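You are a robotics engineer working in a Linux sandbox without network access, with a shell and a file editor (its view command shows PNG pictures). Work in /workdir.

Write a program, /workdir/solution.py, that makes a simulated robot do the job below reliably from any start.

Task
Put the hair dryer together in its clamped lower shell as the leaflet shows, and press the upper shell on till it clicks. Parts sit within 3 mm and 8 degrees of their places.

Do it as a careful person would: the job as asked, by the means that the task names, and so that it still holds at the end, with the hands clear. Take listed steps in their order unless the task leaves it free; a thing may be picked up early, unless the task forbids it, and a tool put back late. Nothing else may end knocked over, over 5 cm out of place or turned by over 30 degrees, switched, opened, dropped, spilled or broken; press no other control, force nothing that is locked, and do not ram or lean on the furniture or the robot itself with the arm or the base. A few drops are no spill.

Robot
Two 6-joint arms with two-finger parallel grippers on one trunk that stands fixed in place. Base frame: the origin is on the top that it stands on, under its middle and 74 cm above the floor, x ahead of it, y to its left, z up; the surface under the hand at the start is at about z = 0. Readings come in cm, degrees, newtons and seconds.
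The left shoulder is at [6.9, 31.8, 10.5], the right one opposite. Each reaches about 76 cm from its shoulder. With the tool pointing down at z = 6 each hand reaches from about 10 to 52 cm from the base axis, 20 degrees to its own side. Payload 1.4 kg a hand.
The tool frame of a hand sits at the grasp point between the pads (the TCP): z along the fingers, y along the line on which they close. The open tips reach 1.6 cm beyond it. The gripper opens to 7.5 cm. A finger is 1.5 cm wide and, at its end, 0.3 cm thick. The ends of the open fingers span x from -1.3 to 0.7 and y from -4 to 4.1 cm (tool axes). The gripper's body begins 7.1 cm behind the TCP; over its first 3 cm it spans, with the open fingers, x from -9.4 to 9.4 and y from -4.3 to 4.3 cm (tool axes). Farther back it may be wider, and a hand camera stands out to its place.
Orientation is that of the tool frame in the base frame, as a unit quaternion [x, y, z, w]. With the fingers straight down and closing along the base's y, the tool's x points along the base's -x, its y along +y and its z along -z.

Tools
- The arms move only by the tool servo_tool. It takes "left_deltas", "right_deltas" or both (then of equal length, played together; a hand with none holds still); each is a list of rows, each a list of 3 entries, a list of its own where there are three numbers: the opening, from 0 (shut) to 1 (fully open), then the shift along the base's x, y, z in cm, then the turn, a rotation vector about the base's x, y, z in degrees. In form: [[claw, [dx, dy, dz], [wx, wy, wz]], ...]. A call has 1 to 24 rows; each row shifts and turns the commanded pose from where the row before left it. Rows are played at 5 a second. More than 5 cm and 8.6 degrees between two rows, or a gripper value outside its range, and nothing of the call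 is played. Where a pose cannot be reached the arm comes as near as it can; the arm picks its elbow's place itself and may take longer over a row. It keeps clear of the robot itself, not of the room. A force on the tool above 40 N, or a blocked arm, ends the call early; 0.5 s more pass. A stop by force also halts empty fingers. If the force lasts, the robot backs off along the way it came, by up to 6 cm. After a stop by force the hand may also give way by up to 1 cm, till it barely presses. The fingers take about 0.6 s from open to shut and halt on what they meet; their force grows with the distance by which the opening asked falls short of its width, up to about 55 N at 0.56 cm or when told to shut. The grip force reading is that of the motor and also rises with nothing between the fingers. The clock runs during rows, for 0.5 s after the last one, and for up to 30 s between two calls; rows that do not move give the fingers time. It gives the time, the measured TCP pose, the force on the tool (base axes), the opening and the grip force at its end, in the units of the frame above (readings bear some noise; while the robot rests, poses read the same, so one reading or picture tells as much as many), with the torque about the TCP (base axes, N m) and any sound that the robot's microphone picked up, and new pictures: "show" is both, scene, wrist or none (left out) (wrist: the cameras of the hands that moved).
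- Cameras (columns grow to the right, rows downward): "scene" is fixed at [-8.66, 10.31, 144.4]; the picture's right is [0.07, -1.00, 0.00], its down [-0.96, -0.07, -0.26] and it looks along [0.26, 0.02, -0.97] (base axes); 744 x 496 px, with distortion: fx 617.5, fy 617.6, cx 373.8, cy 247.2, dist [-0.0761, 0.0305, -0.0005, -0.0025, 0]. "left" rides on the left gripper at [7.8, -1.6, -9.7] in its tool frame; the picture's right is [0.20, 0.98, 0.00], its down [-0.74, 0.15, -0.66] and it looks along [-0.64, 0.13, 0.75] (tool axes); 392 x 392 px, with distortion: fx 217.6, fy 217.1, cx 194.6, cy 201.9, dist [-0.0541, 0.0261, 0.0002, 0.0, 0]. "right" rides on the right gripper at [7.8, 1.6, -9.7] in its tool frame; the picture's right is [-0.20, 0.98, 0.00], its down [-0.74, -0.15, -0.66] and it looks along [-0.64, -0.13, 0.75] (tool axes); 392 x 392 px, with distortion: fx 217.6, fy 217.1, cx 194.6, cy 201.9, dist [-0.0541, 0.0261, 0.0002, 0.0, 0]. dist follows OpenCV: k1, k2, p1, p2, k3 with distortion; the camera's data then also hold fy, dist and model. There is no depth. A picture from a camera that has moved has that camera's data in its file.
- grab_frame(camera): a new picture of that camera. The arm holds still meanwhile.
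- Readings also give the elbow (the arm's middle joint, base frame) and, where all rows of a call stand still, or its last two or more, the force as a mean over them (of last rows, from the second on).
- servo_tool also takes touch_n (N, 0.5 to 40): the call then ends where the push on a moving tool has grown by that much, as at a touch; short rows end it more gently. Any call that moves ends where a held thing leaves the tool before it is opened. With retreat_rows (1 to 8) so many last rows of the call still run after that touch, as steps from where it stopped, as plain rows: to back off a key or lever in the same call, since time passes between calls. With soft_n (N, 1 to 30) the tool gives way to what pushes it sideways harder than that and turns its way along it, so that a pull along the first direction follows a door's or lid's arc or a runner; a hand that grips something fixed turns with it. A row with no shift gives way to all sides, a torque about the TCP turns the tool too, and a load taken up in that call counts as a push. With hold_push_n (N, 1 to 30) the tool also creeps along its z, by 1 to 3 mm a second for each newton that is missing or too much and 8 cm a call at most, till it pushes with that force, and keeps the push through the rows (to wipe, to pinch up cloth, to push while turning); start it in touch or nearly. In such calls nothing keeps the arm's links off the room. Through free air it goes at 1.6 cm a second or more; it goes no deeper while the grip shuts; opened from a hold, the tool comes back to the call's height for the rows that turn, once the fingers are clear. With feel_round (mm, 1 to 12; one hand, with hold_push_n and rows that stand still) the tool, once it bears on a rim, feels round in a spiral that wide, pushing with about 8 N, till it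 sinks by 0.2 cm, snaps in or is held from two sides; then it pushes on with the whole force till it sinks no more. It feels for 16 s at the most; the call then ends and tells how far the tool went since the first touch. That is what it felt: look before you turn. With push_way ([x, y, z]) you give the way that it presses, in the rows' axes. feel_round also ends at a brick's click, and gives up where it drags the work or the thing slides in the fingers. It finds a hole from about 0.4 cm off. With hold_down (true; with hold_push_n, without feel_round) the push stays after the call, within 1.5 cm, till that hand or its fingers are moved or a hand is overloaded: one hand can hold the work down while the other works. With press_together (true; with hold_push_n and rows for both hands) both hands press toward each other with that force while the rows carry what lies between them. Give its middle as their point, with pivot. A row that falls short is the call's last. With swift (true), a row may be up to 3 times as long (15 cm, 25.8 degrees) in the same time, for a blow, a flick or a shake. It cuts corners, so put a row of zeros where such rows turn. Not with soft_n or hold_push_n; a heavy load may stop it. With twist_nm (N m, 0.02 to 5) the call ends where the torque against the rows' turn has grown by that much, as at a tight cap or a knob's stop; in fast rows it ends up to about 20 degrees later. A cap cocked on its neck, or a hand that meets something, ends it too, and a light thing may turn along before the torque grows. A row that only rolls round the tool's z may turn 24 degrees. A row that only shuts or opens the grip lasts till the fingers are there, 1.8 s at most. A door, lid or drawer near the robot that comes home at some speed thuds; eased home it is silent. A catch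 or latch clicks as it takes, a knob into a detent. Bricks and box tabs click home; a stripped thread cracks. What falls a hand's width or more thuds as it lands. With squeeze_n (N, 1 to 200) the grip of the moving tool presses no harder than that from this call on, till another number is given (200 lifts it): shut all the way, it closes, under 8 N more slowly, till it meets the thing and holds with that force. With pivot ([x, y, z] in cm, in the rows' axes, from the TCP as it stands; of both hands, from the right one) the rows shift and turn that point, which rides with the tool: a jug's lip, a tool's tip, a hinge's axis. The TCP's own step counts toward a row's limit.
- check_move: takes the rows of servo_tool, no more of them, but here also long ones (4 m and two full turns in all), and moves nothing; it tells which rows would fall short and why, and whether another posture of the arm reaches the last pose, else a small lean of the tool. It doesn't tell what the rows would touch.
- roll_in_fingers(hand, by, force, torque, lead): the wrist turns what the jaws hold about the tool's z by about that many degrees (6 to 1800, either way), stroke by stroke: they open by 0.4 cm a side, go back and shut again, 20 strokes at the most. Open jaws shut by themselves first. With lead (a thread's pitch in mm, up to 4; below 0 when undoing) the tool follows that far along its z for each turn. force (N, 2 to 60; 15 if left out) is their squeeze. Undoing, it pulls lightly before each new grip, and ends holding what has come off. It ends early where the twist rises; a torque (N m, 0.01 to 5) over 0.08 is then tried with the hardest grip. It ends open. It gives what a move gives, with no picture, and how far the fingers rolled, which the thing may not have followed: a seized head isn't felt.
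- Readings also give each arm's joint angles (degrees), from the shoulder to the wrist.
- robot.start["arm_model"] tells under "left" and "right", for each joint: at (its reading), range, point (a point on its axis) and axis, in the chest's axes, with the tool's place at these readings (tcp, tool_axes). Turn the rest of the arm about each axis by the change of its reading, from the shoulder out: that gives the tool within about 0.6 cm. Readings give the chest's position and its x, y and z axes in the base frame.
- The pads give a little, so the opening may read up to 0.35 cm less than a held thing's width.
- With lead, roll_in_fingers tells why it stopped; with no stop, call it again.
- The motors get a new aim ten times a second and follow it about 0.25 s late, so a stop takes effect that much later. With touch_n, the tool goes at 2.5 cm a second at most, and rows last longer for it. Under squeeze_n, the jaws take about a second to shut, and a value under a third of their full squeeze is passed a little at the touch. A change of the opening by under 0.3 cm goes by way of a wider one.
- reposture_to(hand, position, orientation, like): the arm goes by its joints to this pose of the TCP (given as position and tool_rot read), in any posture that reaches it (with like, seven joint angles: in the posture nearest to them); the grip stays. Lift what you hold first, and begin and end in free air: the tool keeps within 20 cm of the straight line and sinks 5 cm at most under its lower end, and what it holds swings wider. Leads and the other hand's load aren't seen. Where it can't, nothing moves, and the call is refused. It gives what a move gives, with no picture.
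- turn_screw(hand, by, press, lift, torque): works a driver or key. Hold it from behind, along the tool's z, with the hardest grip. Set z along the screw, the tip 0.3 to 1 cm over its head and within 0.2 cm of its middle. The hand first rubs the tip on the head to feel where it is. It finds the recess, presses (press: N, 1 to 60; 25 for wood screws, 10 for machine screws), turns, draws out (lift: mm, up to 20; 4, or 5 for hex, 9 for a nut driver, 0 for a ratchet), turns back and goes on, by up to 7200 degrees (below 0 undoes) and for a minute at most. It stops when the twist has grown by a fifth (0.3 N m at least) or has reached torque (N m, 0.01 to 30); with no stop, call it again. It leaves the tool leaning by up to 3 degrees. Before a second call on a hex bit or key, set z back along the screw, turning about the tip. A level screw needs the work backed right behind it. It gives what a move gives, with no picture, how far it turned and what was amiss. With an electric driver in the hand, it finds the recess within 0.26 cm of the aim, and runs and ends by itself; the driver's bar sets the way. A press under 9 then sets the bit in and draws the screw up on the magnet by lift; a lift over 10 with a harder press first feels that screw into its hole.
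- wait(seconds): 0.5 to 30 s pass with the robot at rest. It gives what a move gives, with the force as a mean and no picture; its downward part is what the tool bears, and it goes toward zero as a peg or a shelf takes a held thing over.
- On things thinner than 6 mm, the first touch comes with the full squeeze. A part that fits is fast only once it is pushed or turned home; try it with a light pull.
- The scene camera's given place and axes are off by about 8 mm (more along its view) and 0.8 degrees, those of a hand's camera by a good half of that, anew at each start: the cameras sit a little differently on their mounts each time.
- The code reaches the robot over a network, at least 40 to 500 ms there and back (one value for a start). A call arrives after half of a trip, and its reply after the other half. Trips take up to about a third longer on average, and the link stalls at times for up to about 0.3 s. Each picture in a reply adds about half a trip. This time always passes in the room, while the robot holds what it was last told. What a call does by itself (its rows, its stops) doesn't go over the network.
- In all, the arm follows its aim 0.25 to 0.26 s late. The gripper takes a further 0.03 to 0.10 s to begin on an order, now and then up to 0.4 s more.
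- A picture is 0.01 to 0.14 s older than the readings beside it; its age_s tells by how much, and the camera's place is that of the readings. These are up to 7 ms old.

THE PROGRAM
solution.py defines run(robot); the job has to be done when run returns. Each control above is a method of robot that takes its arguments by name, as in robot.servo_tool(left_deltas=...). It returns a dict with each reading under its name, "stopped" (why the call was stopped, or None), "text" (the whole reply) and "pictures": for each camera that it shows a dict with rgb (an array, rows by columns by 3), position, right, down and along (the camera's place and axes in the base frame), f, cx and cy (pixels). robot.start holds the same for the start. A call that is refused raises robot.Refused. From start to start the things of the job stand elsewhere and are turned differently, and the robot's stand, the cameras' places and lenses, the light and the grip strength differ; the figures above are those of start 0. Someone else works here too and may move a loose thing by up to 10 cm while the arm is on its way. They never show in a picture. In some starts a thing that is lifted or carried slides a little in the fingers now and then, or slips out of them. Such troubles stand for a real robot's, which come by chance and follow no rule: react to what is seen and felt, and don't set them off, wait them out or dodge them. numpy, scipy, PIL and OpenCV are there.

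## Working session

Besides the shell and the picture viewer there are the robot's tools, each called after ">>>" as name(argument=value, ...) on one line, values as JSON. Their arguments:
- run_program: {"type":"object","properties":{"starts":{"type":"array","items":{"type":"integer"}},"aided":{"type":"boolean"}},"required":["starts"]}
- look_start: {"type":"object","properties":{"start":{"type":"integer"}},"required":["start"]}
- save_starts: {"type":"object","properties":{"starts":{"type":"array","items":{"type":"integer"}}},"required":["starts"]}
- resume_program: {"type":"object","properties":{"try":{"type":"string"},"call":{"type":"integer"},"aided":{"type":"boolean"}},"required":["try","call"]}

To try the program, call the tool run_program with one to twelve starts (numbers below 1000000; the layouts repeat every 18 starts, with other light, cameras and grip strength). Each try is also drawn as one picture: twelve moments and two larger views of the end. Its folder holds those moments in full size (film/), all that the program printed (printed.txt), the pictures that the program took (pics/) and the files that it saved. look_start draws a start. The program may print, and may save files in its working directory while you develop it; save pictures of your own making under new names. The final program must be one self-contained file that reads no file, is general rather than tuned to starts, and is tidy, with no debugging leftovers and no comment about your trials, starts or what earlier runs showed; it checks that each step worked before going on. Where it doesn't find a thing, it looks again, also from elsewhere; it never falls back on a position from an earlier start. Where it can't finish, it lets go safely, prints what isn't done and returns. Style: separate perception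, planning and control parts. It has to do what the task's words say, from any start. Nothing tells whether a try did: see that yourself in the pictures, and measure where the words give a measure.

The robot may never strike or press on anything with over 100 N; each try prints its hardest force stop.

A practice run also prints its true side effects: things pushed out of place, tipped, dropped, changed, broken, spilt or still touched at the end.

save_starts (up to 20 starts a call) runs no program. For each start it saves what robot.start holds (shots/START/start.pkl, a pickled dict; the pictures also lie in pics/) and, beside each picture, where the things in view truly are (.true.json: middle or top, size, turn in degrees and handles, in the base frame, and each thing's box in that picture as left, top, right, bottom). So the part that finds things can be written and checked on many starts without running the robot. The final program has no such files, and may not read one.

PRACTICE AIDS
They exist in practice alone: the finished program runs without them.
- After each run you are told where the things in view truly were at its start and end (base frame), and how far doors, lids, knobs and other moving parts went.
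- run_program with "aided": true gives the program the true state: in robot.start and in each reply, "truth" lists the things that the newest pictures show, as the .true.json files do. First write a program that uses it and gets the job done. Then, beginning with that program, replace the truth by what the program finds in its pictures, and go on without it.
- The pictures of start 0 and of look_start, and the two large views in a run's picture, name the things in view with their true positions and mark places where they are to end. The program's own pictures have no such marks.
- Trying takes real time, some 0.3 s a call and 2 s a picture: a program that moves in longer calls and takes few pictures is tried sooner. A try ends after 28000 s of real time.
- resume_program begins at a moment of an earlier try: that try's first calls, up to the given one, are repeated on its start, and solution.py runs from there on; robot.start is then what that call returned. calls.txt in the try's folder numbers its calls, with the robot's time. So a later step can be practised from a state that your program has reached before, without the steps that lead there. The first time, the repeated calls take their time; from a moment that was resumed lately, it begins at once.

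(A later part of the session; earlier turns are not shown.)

```bash
cd /workdir && wc -l src/* && cat src/10_geometry.py src/20_shapes.py
```

```text
   204 src/10_geometry.py
   360 src/20_shapes.py
   426 src/30_vision.py
   448 src/40_world.py
   346 src/50_planning.py
   148 src/60_arm.py
   390 src/70_job.py
  2322 total
"""Assemble a hair dryer in its clamped lower shell with two light arms.

Perception  finds the workplace and the parts by fitting shape models to the pictures. One Kalman filter holds
            their poses together with the errors of the arms and cameras.
Planning    chooses views, grips (by way of the table where one grip will not do) and clear paths.
Control     moves the arms, checks each grip and each fit, and tries again where one fails.

Lengths are in cm, angles in degrees, poses are 4 x 4 matrices. The dryer's frame has its origin on the table under
the crossing of barrel and handle, y toward the nozzle and x away from the handle. A fitted part has the same axes.
"""
from contextlib import contextmanager, suppress
from dataclasses import dataclass, field
from functools import cached_property, partial
from itertools import product

import cv2
import numpy as np
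from scipy.ndimage import distance_transform_edt
from scipy.spatial import ConvexHull
from scipy.spatial.transform import Rotation

# ======================================================================================================================
# Geometry
# ======================================================================================================================

DEG = np.pi / 180


def turn(axis, degrees):
    angle = np.radians(degrees)
    T = np.tile(np.eye(4), np.shape(angle) + (1, 1))
    i, j = (axis + 1) % 3, (axis + 2) % 3
    T[..., i, i] = T[..., j, j] = np.cos(angle)
    T[..., j, i], T[..., i, j] = np.sin(angle), -np.sin(angle)
    return T


rx, ry, rz = (partial(turn, axis) for axis in range(3))


def shift(x=0., y=0., z=0.):
    xyz = np.stack(np.broadcast_arrays(x, y, z), -1)
    T = np.tile(np.eye(4), xyz.shape[:-1] + (1, 1))
    T[..., :3, 3] = xyz
    return T


def pose(rotation, position):
    T = shift(*np.moveaxis(np.asarray(position, float), -1, 0))
    T[..., :3, :3] = rotation.as_matrix()
    return T


inv = np.linalg.inv


def apply(T, points):
    offset = T[..., None, :3, 3] if T.ndim > 2 else T[:3, 3]
    return np.asarray(points, float) @ T[..., :3, :3].swapaxes(-1, -2) + offset


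def length(v):
    return np.sqrt(np.square(v).sum(-1))


def unit(v):
    return v / (length(v)[..., None] + 1e-12)


def twist(x):
    """Pose from a shift and a rotation vector in radians."""
    return pose(Rotation.from_rotvec(x[..., 3:]), x[..., :3])


def untwist(T):
    return np.concatenate([T[..., :3, 3], Rotation.from_matrix(T[..., :3, :3]).as_rotvec()], -1)


def adjoint(T):
    """Takes a small twist in T's own frame to the same motion in its parent's."""
    R = T[:3, :3]
    return np.block([[R, np.cross(T[:3, 3], R.T).T], [0 * R, R]])


def difference(A, B):
    """Shift and turn (degrees) along the base's axes that take A to B."""
    rotation = Rotation.from_matrix(B[..., :3, :3] @ A[..., :3, :3].swapaxes(-1, -2))
    return np.concatenate([B[..., :3, 3] - A[..., :3, 3], rotation.as_rotvec(degrees=True)], -1)


def stepped(T, step):
    """The pose that differs from T by that shift and turn."""
    step = np.asarray(step, float)
    rotation = Rotation.from_rotvec(step[..., 3:], degrees=True) * Rotation.from_matrix(T[:3, :3])
    return pose(rotation, T[:3, 3] + step[..., :3])


def tilt_of(T):
    return np.degrees(np.arccos(np.clip(T[..., 2, 2], -1, 1)))


def upright(T, z):
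    """The level pose at height z that is nearest to T."""
    return shift(T[0, 3], T[1, 3], z) @ rz(np.degrees(np.arctan2(T[1, 0] - T[0, 1], T[0, 0] + T[1, 1])))


def grid(*axes):
    return np.stack(np.meshgrid(*axes, indexing='ij'), -1).reshape(-1, len(axes)).astype(float)


# ======================================================================================================================
# The robot
# ======================================================================================================================

HANDS = ('left', 'right')
BASE = {'left': np.array([6., 30., 10.5]), 'right': np.array([6., -30., 10.5])}
AXES = (2, 1, 1, 1, 0, 2)
LINKS = np.array([[2, 0, 0], [0, 0, 26.4], [24.5, 0, 6], [0, 0, -7.4], [0, 0, 0], [-4.4, 0, -16.63]])
LINK_MASSES = (0, 1.5, 1., .4, .4, .8)
JOINT_LOW = np.array([-148., -88., -66., -178., -88., -118.])
JOINT_HIGH = np.array([148., 118., 85., -2., 88., 118.])
DOWN = np.diag([-1., 1., -1., 1.])
FULL_OPENING = 7.5
TIP = 1.6
PADS_GIVE = .07

# Sections of a finger: z, back edge, front edge, inner face, outer face (the last two from the jaw's plane).
FINGER = np.array([[TIP, -.67, .6, 0, .256], [-1.14, -3.02, .635, .07, .716], [-3.42, -5.14, .665, .24, 1.635],
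                   [-5.04, -7.19, .685, .345, 2.274], [-6.18, -9.5, .7, .42, 2.4]])

# Balls (x, y, z, radius) that cover the links, each in its link's frame, and the hand without its fingers.
LINK_BALLS = [np.array(balls, float) for balls in (
    [[0, 0, -6.5, 4.5], [1, 0, -1, 5]],
    [[0, 0, 6, 3.7], [0, 0, 11, 3.5], [0, 0, 16, 3.5], [0, 0, 21, 3.8], [0, 0, 26.4, 4.8]],
    [[3, 0, 5, 4.5], [9, 0, 6, 3.3], [14, 0, 6, 3.3], [19, 0, 6, 3.3], [24.5, 0, 6, 4]],
    [[0, 0, -6, 3.8], [5, 0, -7.4, 4.2]])]
PALM_BALLS = np.array([[-4.4, 0, -14, 3.4], [-4.4, 0, -10.8, 3.6], [2, 0, -12.5, 1.5], [5, 0, -11.8, 1.5]]
                      + [[x, y, -7.9, 1.2] for x in (-8.5, -4.4, -.2) for y in (-3.5, 0, 3.5)])
CAMERA_BALL = {'left': [8.8, -1.8, -10.8, 2.4], 'right': [8.8, 1.8, -10.8, 2.4]}
ARM_BALL_COUNT = sum(map(len, LINK_BALLS))


def link_frames(hand, q):
    """Frames of the six links and of the tool for joint angles q."""
    T, frames = shift(*BASE[hand]), []
    for k, (axis, link) in enumerate(zip(AXES, LINKS)):
        frames.append(T @ turn(axis, q[..., k]))
        T = frames[-1] @ shift(*link)
    return frames + [T @ DOWN]


def tool_pose(hand, q):
    return link_frames(hand, q)[-1]


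def joint_angles(hand, T):
    """Inverse kinematics; not a number where T is out of reach."""
    R = (T @ DOWN)[..., :3, :3]
    wrist = T[..., :3, 3] - R @ LINKS[5] - BASE[hand]
    swing = np.arctan2(wrist[..., 1], wrist[..., 0])
    M = rz(-swing / DEG)[..., :3, :3] @ R
    pitch = np.arctan2(M[..., 0, 2], M[..., 2, 2])
    out = length(wrist[..., :2]) - LINKS[3, 2] * np.sin(pitch) - LINKS[0, 0]
    up = wrist[..., 2] - LINKS[3, 2] * np.cos(pitch)
    upper, lower = length(LINKS[1]), length(LINKS[2])
    cosine = (out ** 2 + up ** 2 - upper ** 2 - lower ** 2) / (2 * upper * lower)
    bend = np.arccos(np.where(abs(cosine) <= 1, cosine, np.nan))
    shoulder = np.arctan2(out, up) - np.arctan2(lower * np.sin(bend), upper + lower * cosine)
    elbow = bend - np.arctan2(LINKS[2, 0], LINKS[2, 2])
    side, roll = -np.arcsin(np.clip(M[..., 1, 2], -1, 1)), np.arctan2(M[..., 1, 0], M[..., 1, 1])
    return np.stack([swing, shoulder, elbow, pitch - shoulder - elbow, side, roll], -1) / DEG


def joint_room(q):
    """Degrees that are left to the nearest joint limit."""
    return np.nan_to_num(np.minimum(q - JOINT_LOW, JOINT_HIGH - q).min(-1), nan=-99.)


def gravity_torques(hand, q):
    frames = link_frames(hand, q)
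    middles = np.array([apply(T, link / 2) for T, link in zip(frames, LINKS)])
    return np.array([np.cross(LINK_MASSES[k:] @ (middles[k:] - frames[k][:3, 3]), [0, 0, -.0981]) @ frames[k][:3, axis]
                     for k, axis in enumerate(AXES)])


def finger_balls(opening):
    balls = []
    for z in (1.45, 1., .45, -.2, -1.1, -2.2, -3.5, -5., -6.2):
        back, front, inner, outer = (np.interp(-z, -FINGER[:, 0], column) for column in FINGER.T[1:])
        radius = (outer - inner) / 2
        for x in np.linspace(back + radius, front - radius, 3 if z > -3 else 4):
            balls += [[x, side * (opening / 2 + inner + radius), z, radius] for side in (-1, 1)]
    return np.array(balls)


def robot_balls(hand, q, opening, load=()):
    """Centres and radii of the balls that cover an arm, its hand and a load given in the tool's frame."""
    frames = link_frames(hand, q)
    tool = np.vstack([PALM_BALLS, CAMERA_BALL[hand], finger_balls(opening), *load])
    sets = list(zip(frames, LINK_BALLS)) + [(frames[-1], tool)]
    return (np.concatenate([apply(T, balls[:, :3]) for T, balls in sets], -2),
            np.concatenate([balls[:, 3] for _, balls in sets]))


# ======================================================================================================================
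# Shapes
# ======================================================================================================================

# Tones that a pixel can have: mean and spread of its log brightness, log red/green and log green/blue, all against
# the table's.
TONES = {
    'table': ((-.1, 0, 0), (.26, .016, .019)), 'shadow': ((-.6, .005, .02), (.25, .025, .04)),
    'cream': ((0, -.02, -.055), (.25, .015, .02)), 'pale': ((.05, -.03, -.105), (.25, .022, .025)),
    'grey': ((-.6, -.055, -.125), (.28, .035, .04)), 'dark': ((-1.35, -.06, -.155), (.4, .06, .08)),
    'blue': ((-.62, -.31, -.325), (.35, .07, .05)), 'tan': ((-.82, .085, .16), (.42, .04, .075)),
    'teal': ((-.72, -.7, -.155), (.42, .21, .06)), 'red': ((-.95, .81, -.02), (.42, .23, .09)),
    'yellow': ((-.6, .145, .87), (.42, .06, .3)), 'amber': ((-.68, .49, .59), (.4, .09, .19)),
    'orange': ((-1., .68, .32), (.5, .16, .16))}

# Paints of the models: colour in full light and the tones that it shows.
PAINTS = {
    'table': ((188, 184, 156), ('table', 'shadow')), 'cream': ((205, 203, 182), ('cream', 'pale')),
    'felt': ((170, 172, 165), ('pale', 'grey', 'cream')),
    'paper': ((215, 215, 200), ('pale',)), 'print': ((95, 115, 125), ('blue', 'grey', 'dark', 'orange', 'amber', 'tan')),
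    'metal': ((135, 135, 135), ('grey', 'pale', 'dark')), 'grey': ((85, 85, 85), ('dark', 'grey')),
    'dark': ((62, 62, 62), ('dark',)), 'black': ((42, 42, 42), ('dark', 'grey')), 'blue': ((75, 112, 140), ('blue',)),
    'tan': ((165, 145, 95), ('tan', 'dark')), 'wire': ((75, 72, 65), ('tan', 'dark', 'grey')),
    'hollow': ((95, 90, 78), ('tan', 'dark', 'grey', 'shadow', 'orange')),
    'teal': ((50, 135, 135), ('teal',)), 'red': ((165, 45, 40), ('red',)), 'yellow': ((200, 165, 40), ('yellow',)),
    'band': ((165, 165, 160), ('teal', 'red', 'yellow', 'grey', 'pale')),
    'amber': ((205, 110, 35), ('amber',)), 'orange': ((180, 75, 35), ('orange', 'amber'))}
PAINT = {name: k for k, name in enumerate(PAINTS)}
PAINT_RGB = np.array([rgb for rgb, _ in PAINTS.values()], float)
PAINT_TONES = np.array([[tone in tones for tone in TONES] for _, tones in PAINTS.values()], np.float32)


def loft(loops, paint, closed=False):
    """A solid (vertices, triangles, paint) through equally long loops of points."""
    loops = np.asarray(loops, float)
    count, size = loops.shape[:2]
    at = np.arange(count * size).reshape(count, size)
    a, b = (at, np.roll(at, -1, 0)) if closed else (at[:-1], at[1:])
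    a1, b1 = np.roll(a, -1, 1), np.roll(b, -1, 1)
    faces = [np.stack([a, a1, b1], -1).reshape(-1, 3), np.stack([a, b1, b], -1).reshape(-1, 3)]
    if not closed:
        cap = np.array([face for k in range(size // 2 - 1)
                        for face in ([k, k + 1, size - 2 - k], [k, size - 2 - k, size - 1 - k])])
        faces += [at[0][cap[:, ::-1]], at[-1][cap]]
    vertices, faces = loops.reshape(-1, 3), np.concatenate(faces)
    return vertices, faces if np.linalg.det(vertices[faces]).sum() > 0 else faces[:, ::-1], PAINT[paint]


def rectangle(xs, ys, z):
    return [(xs[i], ys[j], z) for i, j in ((0, 0), (1, 0), (1, 1), (0, 1))]


def around(half, middle=0.):
    return middle - half, middle + half


def box(xs, ys, zs, paint):
    return loft([rectangle(xs, ys, z) for z in zs], paint)


def frame(x, y, half_x, half_y, zs, wall, paint):
    """Four walls round a rectangle of those inner half widths."""
    return loft([rectangle(around(half_x + out, x), around(half_y + out, y), z)
                 for out, z in zip((0, 0, wall, wall), zs + zs[::-1])], paint, True)


def rod(profile, paint, sides=24):
    """Solid of revolution about y; the profile holds (y, radius)."""
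    a = np.arange(sides) * 2 * np.pi / sides
    return loft([np.c_[r * np.cos(a), np.full(sides, y), r * np.sin(a)] for y, r in profile], paint)


def tube(profile, wall, paint, arc=(0, 360), sides=14):
    """Wall of revolution about y; the profile holds (y, outer radius)."""
    loop = np.array([(y, r - wall) for y, r in profile] + profile[::-1])
    full = arc == (0, 360)
    angles = np.radians(np.linspace(*arc, sides + (not full), endpoint=not full))
    return loft([np.c_[loop[:, 1] * np.cos(a), loop[:, 0], loop[:, 1] * np.sin(a)] for a in angles], paint, full)


def moved(T, *solids):
    return [(apply(T, vertices), faces, paint) for vertices, faces, paint in solids]


class Mesh:
    """Triangles of some solids, with points spread along their edges. Edges of the vague solids are not used."""

    def __init__(self, solids, vague=(), spacing=.25):
        self.solids = list(solids) + list(vague)
        starts = np.cumsum([0] + [len(vertices) for vertices, _, _ in self.solids])
        self.vertices = np.concatenate([vertices for vertices, _, _ in self.solids])
        self.faces = np.concatenate([faces + k for (_, faces, _), k in zip(self.solids, starts)])
        self.paints = np.concatenate([np.full(len(faces), paint) for _, faces, paint in self.solids])
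        a, b, c = self.vertices[self.faces].swapaxes(0, 1)
        self.normals = unit(np.cross(b - a, c - a))
        self.middle = (self.vertices.min(0) + self.vertices.max(0)) / 2
        self.radius = length(self.vertices - self.middle).max()

        halves = np.sort(np.stack([self.faces, np.roll(self.faces, -1, 1)], -1).reshape(-1, 2))
        order = np.lexsort(halves.T)
        ends, sides = halves[order[::2]], (order // 3).reshape(-1, 2)
        bend = (self.normals[sides[:, 0]] * self.normals[sides[:, 1]]).sum(1)
        start, run = self.vertices[ends[:, 0]], self.vertices[ends[:, 1]] - self.vertices[ends[:, 0]]
        used = (bend < .9999) & (ends[:, 0] < starts[len(solids)]) & (length(run) > .3 * spacing)
        count = np.where(used, np.ceil(length(run) / spacing), 0).astype(int)
        edge = np.repeat(np.arange(len(ends)), count)
        share = (np.arange(len(edge)) - (np.cumsum(count) - count)[edge] + .5) / count[edge]
        self.points = start[edge] + run[edge] * share[:, None]
        self.runs = run[edge] / count[edge, None]
        self.sides, self.sharp = sides[edge], bend[edge] < .8


@dataclass
class Block:
    """A box, or a cylinder along y, that a hand has to keep out of."""
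    T: np.ndarray
    half: np.ndarray
    round: bool = False

    def placed(self, T):
        return Block(T @ self.T, self.half, self.round)

    def distance(self, points):
        p = abs(apply(inv(self.T), points))
        beyond = (np.stack([np.hypot(p[..., 0], p[..., 2]), p[..., 1]], -1) - self.half[:2] if self.round
                  else p - self.half)
        return length(np.maximum(beyond, 0)) + np.minimum(beyond.max(-1), 0)


def block(xs, ys, zs, round=False):
    limits = np.array([xs, ys, zs], float)
    return Block(shift(*limits.mean(1)), abs(limits[:, 1] - limits[:, 0]) / 2, round)


def drum(radius, ys, z=0.):
    return block(around(radius), ys, around(radius, z), True)


@dataclass
class Pinch:
    """A way to hold a part: the fingers close along the y of T, and their tips stop one of `standoffs` short of it.
    They lean about that axis, which lies `corner` from the middle of their width."""
    T: np.ndarray
    width: float
    standoffs: tuple
    cost: float = 0.
    corner: float = 0.


@dataclass(eq=False)
class Thing:
    name: str
    mesh: Mesh
    blocks: list
    rests: list = field(default_factory=lambda: [shift()])   # the ways it can lie on the table, the usual one first
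    seat: np.ndarray = None      # its place in the dryer
    entry: float = 0.            # how far above its place it first meets the lower shell
    pinches: tuple = ()
    reversible: bool = False     # it also fits turned by 180 degrees about z
    round: bool = False          # it also fits rolled about y
    lookalike: bool = False      # it looks much the same when turned by 180 degrees about z, but does not fit so
    mimic: np.ndarray = None     # a turn that only its width tells
    clarity: float = .82         # how well its mesh agrees with a good picture of it

    def middle(self, T):
        return apply(T, self.mesh.middle)

    @cached_property
    def twins(self):
        """The turns that make no difference to the part, and what each costs."""
        yaw, roll = grid((0, 180)[:1 + self.reversible], np.arange(-180, 180, 10) if self.round else (0,)).T
        return rz(yaw) @ ry(roll), abs(roll) / 100 + self.round * yaw / 60

    def rest_near(self, T):
        """The way of lying on the table that is most like a pose."""
        axes = [1] if self.round else [0, 1, 2]
        return min(self.rests, key=lambda rest: round(length((rest - T)[2, axes]) / .7))

    def as_felt(self, grip, width, opening):
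        """A grip and its width, put right by the opening at which the fingers have stopped."""
        if self.mimic is not None:
            other = np.ptp(apply(inv(self.mimic @ grip), self.mesh.vertices)[:, 1])
            if abs(other - PADS_GIVE - opening) < abs(width - PADS_GIVE - opening) - .05:
                return self.mimic @ grip, other
        return grip, width

    def misfit(self, T):
        """Distance and angle between a pose in the dryer's frame and the part's place."""
        off = inv(self.seat) @ T
        ways = (off, off @ rz(180))[:1 + self.reversible]
        cosine = max(way[1, 1] if self.round else (np.trace(way) - 2) / 2 for way in ways)
        return length((T - self.seat)[:3, 3] * [1, 1, .75]), np.degrees(np.arccos(np.clip(cosine, -1, 1)))


def gripper_mesh(hand, opening):
    side = 1 if hand == 'left' else -1
    fingers = [loft([rectangle((back, front), (s * (opening / 2 + inner), s * (opening / 2 + outer)), z)
                     for z, back, front, inner, outer in FINGER], 'grey') for s in (-1, 1)]
    carriage = np.array([opening / 2 - 3.5, opening / 2 + 2.4])
    return Mesh(fingers, [box((-9.4, .9), around(4.3), (-10, -7.1), 'dark'),
                          box((-1.5, .7), side * carriage, (-7.2, -6.1), 'dark'),
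                          box((-9.4, -6.5), -side * carriage, (-7.2, -6.1), 'dark')])


AXIS_Z, BEDDED_Z, FLOOR_Z, PLATE_Z, TRAY_Z = 5.27, 5.18, 4.05, .6, .3
BARREL = [(-5.01, 4.01), (2.3, 4.01), (4.95, 3.05), (6.5, 2.98), (11.1, 2.98)]
NOZZLE = [(11.1, 2.98), (12.5, 2.98)]
HANDLE_END, HANDLE_HALF, HANDLE_WALL = -16.63, 1.8, .255
POCKETS = {'cool-air button': (-5.62, .755, 1.162), 'heat switch': (-7.93, .755, 1.162),
           'speed switch': (-10.24, .755, 1.162), 'capacitor': (-12.76, .61, .957)}
CLAMPS = [limits for s in (-1, 1) for limits in (((-14.02, -12.09), (s * 1.89, s * 3.17), (PLATE_Z, 4.45)),
                                                 ((s * 2.85, s * 4.15), (8.29, 9.99), (PLATE_Z, 3.99)))]
NESTS = [(10.5, -3.5, 2.17, 2.78, 1.68), (11.45, 5.93, 3., 2.1, 2.2)]
DISCS = {'nozzle grille': (shift(-1, -5, 3), 2.56, 11.845, 'metal'), 'lint filter': (shift(0, 0, 4.1), 3.6, -3.115, 'felt'),
         'intake grille': (shift(0, 5, 4.1), 3.6, -4.32, 'grey')}


def lower_shell():
    plate = (-17.55, 5.45), (-6.4, 13.6), (0, PLATE_Z)
    lower, inner = (180, 360), HANDLE_HALF - HANDLE_WALL
    ribs = [tube([(y - .1, r), (y + .1, r)], .33, 'metal', lower)
            for r, ys in ((3.65, (-4.7, -3.94, -3.5, -2.73, -2.195, 2.19)), (2.64, (5.345, 11.125, 11.47, 12.22)))
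            for y in ys]
    solids = [box(*plate, 'blue'), *moved(shift(z=AXIS_Z), tube(BARREL, .35, 'black', lower), *ribs),
              box((HANDLE_END, -3.8), around(inner), (3.75, FLOOR_Z), 'black'),
              box((HANDLE_END, HANDLE_END + HANDLE_WALL), around(.645), (FLOOR_Z, 4.65), 'black'),
              *(box(*clamp, 'orange') for clamp in CLAMPS)]
    for s in (-1, 1):
        solids += [box((HANDLE_END, -3.9), (s * inner, s * HANDLE_HALF), (3.75, AXIS_Z), 'black'),
                   box((HANDLE_END, HANDLE_END + HANDLE_WALL), (s * .645, s * inner), (FLOOR_Z, AXIS_Z), 'black'),
                   box(around(.1, -15.62), (s * .7, s * inner), (FLOOR_Z, 5.19), 'metal')]
    solids += [frame(x, 0, a, b, (FLOOR_Z, 4.7), .2, 'metal') for x, a, b in POCKETS.values()]
    blocks = [block(*plate), block(around(4.01), (-5.01, 3.6), (1.3, AXIS_Z)), block(around(3.), (3.6, 12.45), (2.3, AXIS_Z)),
              block((HANDLE_END, -4), around(HANDLE_HALF), (3.75, 4.7)), *(block(*clamp) for clamp in CLAMPS),
              block((HANDLE_END, -15.5), around(HANDLE_HALF), (3.75, AXIS_Z)),
              *(block((HANDLE_END, -4), (s * inner, s * HANDLE_HALF), (3.75, AXIS_Z)) for s in (-1, 1))]
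    return Thing('lower shell', Mesh(solids, moved(shift(z=AXIS_Z), tube(NOZZLE, .35, 'metal', lower))), blocks)


def rack():
    """A plate with three holders for the discs and two nests."""
    boxes = [((-5.5, 16.5), (-7.98, 10.45), (0, TRAY_Z)), (around(2.47, -1), around(.59, -5), (TRAY_Z, 1.8)),
             *((around(3.27), around(.59, y), (TRAY_Z, 2.2)) for y in (0, 5))]
    nests = [frame(x, y, a, b, (TRAY_Z, top), .25, 'blue') for x, y, a, b, top in NESTS]
    blocks = [block(*limits) for limits in boxes]
    blocks += [block(around(a + .25, x), around(b + .25, y), (TRAY_Z, top)) for x, y, a, b, top in NESTS]
    return Thing('rack', Mesh([box(*limits, 'blue') for limits in boxes] + nests), blocks)


def leaflet():
    """An A3 sheet that leans back from its lower edge, with the outlines of its ten pictures."""
    pictures = [[(1.5, 22.2), (6.6, 23.3), (8.5, 18), (3.2, 17)], [(9.8, 17.6), (17, 20.5), (17, 14.1), (10.8, 14.1)],
                [(17.5, 20), (22.8, 21.5), (24.6, 16.3), (19.2, 15.2)], [(27.4, 18.4), (33, 20.5), (33, 14.1), (28.5, 14.1)],
                [(33.5, 20), (38.8, 21.5), (40.6, 16.3), (35.2, 15.2)], [(1, 1), (16.9, 1), (15, 10.7), (1, 10.7)],
                [(17.5, 7), (23, 9.5), (24.8, 3.5), (19.3, 2.2)], [(25.4, 8.8), (31, 10.4), (32.6, 5), (27.2, 3.7)],
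                [(33.5, 2.4), (40.7, 2.4), (40.7, 10.8), (33.5, 10.8)]]
    sheet = (0, .3), around(21), (0, 29.7)
    prints = [loft([[(x, 21 - u, v) for u, v in corners] for x in (-.03, .02)], 'print') for corners in pictures]
    blocks = [block((0, 2), around(21), (0, 29.7)).placed(ry(27)), block((3, 19.3), around(21), (0, 5)),
              block((8, 14), around(21), (0, 15))]
    return Thing('leaflet', Mesh(moved(ry(27), box(*sheet, 'paper'), *prints), spacing=.6), blocks, clarity=.62)


def box_rests(low, high):
    """Lying on each of a box's faces, upright first."""
    corners = grid(*zip(low, high))
    return [shift(z=-apply(R, corners)[:, 2].min()) @ R for R in (rx(0), ry(90), ry(-90), rx(90), rx(-90), rx(180))]


def heater():
    fins = [solid for angle in (30, 90, 150) for solid in moved(ry(angle), box(around(2.6), around(2.7), around(.04), 'tan'))]
    turns = np.linspace(-3.5, 3.5, 85)
    angle = 2 * np.pi * turns - 1.57
    wire = [np.c_[(2.45 + out) * np.sin(angle), .689 * turns + along, (2.45 + out) * np.cos(angle)]
            for out, along in ((.12, 0), (0, .12), (-.12, 0), (0, -.12))]
    rests = [shift(z=2.6) @ ry(roll) for roll in range(0, 180, 30)] + [shift(z=2.7) @ rx(90)]
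    pinches = Pinch(shift(), 5.4, (.7,)), Pinch(rz(90), 5.2, (-.9,), 3)
    return Thing('heater coil', Mesh(fins + [loft(np.stack(wire, 1), 'wire')]), [drum(2.6, around(2.7))], rests,
                 shift(0, 8.235, BEDDED_Z), 1.3, pinches, reversible=True, round=True, clarity=.6)


def fan():
    mesh = Mesh([tube([(-2.01, 3.63), (2.01, 3.63)], .23, 'cream', sides=36), rod([(1.7, 1.35), (3.25, 1.35)], 'metal')],
                [rod([(-1.2, 3.1), (0, 3.1)], 'orange'), rod([(-1.85, 1.1), (1.7, 1.1)], 'orange'),
                 rod([(0, 3.2), (1.2, 3.2)], 'hollow'), tube([(-1.9, 3.37), (1.9, 3.37)], .03, 'hollow', sides=36)])
    rests = [shift(z=3.6), shift(z=2) @ rx(90), shift(z=3.3) @ rx(-90)]
    pinches = (Pinch(shift(), 4., (1.9,)), Pinch(shift(y=2.8) @ rz(90), 2.7, (-.35, -.7), 2),
               Pinch(shift(y=-1.3) @ rz(90), 7.2, (-.4,), 6))
    return Thing('fan motor', mesh, [drum(3.6, around(2)), drum(1.35, (2, 3.4))], rests, shift(0, -.04, BEDDED_Z), 1.5,
                 pinches, round=True, lookalike=True, clarity=.68)


def disc(name):
    _, radius, y, paint = DISCS[name]
    across = (Pinch(shift(y=-.17) @ rz(90), 2 * radius, (0.,), 5, corner) for corner in (-.6, .67))
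    return Thing(name, Mesh([rod([(-.2, radius), (.2, radius)], paint, 36)]), [drum(radius, around(.2))],
                 [shift(z=.2) @ rx(90)], shift(0, y, BEDDED_Z), 1.5, (Pinch(shift(), .4, (radius - 1.,)), *across),
                 reversible=True, round=True)


def switch(name, paint, round_knob=False):
    body, knob = (around(.7), around(1.1), around(.95)), (around(.35 + .07 * round_knob), around(.42), (.95, 2.15))
    cap = moved(rx(90), rod([(.95, .42), (2.15, .42)], paint, 16)) if round_knob else [box(*knob, paint)]
    pinches = (Pinch(shift(z=1.55), .84, (-.35, -.2, -.05)), Pinch(shift(z=1.55) @ rz(90), 2 * knob[0][1], (-.35, -.2, -.05), .1),
               Pinch(shift(), 2.2, (.5, -.3), 2.5), Pinch(rz(90), 1.4, (.1, -.4), 3))
    band = box(around(.71), around(1.11), (.6, .84), 'band')
    return Thing(name, Mesh([box(*body, paint), band, *cap], spacing=.15), [block(*body), block(*knob)],
                 box_rests((-.7, -1.1, -.95), (.7, 1.1, 2.15))[:5], shift(POCKETS[name][0], 0, FLOOR_Z + .95), .65, pinches,
                 reversible=True)


def capacitor():
    body = around(.55), around(.9), around(1.05)
    return Thing('capacitor', Mesh([box(*body, 'amber')], spacing=.15), [block(*body)],
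                 box_rests(*np.transpose(body))[:5], shift(POCKETS['capacitor'][0], 0, FLOOR_Z + 1.05), .65,
                 (Pinch(shift(), 1.8, (.35, -.3)), Pinch(rz(90), 1.1, (.2, -.4), .6)), reversible=True)


def sleeve():
    flange = around(.245), around(1.08), around(1.18)
    stubs = moved(rz(-90), rod([(-2.6, .42), (-1.08, .6), (2.01, .6)], 'grey', 16))
    rests = [shift(z=z + .02 * bool(tip)) @ ry(tip) @ rx(roll) for roll, z in ((0, 1.18), (90, 1.08)) for tip in (0, 16, -16)]
    pinches = (Pinch(shift(), 2.16, (.45, .15, -.4)), Pinch(rx(90), 2.36, (.15,), 1.),
               Pinch(shift(-.3) @ rz(90), 4.6, (-.45, -.15), 1.5))
    return Thing('cord sleeve', Mesh([box(*flange, 'grey'), *stubs], spacing=.15),
                 [block(*flange), drum(.6, (-2.6, 2.)).placed(rz(-90))], rests, shift(-16.03, 0, FLOOR_Z + 1.18), 1.2, pinches,
                 lookalike=True, mimic=rx(90))


def upper_shell():
    upper, xs, slot, top = (0, 180), (-16.7, -3.9), (-11., -4.88), 1.5
    inside = (xs[0] + .3, xs[1] - .3), around(HANDLE_HALF - .3)
    handle = loft([rectangle(xs, around(HANDLE_HALF), 0), rectangle(xs, around(HANDLE_HALF), top),
                   rectangle(slot, around(.6), top), rectangle(slot, around(.6), top - .3),
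                   rectangle(*inside, top - .3), rectangle(*inside, 0)], 'black', True)
    mesh = Mesh([tube(BARREL, .35, 'black', upper), handle, tube(NOZZLE, .35, 'metal', upper)], spacing=.35)
    return Thing('upper shell', mesh, [drum(4., (-5.01, 3.6)), drum(3., (3.6, 12.45)), block(xs, around(HANDLE_HALF), (0, top))],
                 [shift()], shift(z=AXIS_Z), 1.9,
                 (Pinch(shift(-7.5, 0, .35), 3.6, (0.,)), Pinch(shift(-11, 0, .35), 3.6, (0.,), .5),
                  Pinch(shift(0, 8, .35) @ rz(90), 5.96, (0.,), 4)))


LOWER_SHELL, RACK, LEAFLET, UPPER_SHELL = lower_shell(), rack(), leaflet(), upper_shell()

# In the leaflet's order.
PARTS = [heater(), fan(), disc('nozzle grille'), disc('lint filter'), disc('intake grille'),
         switch('cool-air button', 'teal', round_knob=True), switch('heat switch', 'red'), switch('speed switch', 'yellow'),
         capacitor(), sleeve(), UPPER_SHELL]

PRESS_POINTS = [(0, 0, AXIS_Z + 4), (-13.5, 0, AXIS_Z + 1.5), (0, 8, AXIS_Z + 3), (0, 0, AXIS_Z + 4)]
DISC_PARTS = [part for part in PARTS if part.name in DISCS]
FULL_RACK = Thing('rack', Mesh(RACK.mesh.solids + [solid for part in DISC_PARTS
                                                   for solid in moved(DISCS[part.name][0], *part.mesh.solids)]), [])

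# What belongs to the robot's stand: the post of its head and the plates under its arms.
POST_BALLS = np.array([[0, 0, 2, 5.5], [0, 0, 7, 4.5]] + [[-.36 * z, 0, 10 + z, 2.8] for z in range(0, 50, 3)])
STAND = [block(around(5.5), around(5.5), (0, 10)), block((-12, 3.5), around(3.5), (0, 90)),
         *(block(around(4, base[0]), around(10.2, base[1]), (0, .6)) for base in BASE.values())]
```

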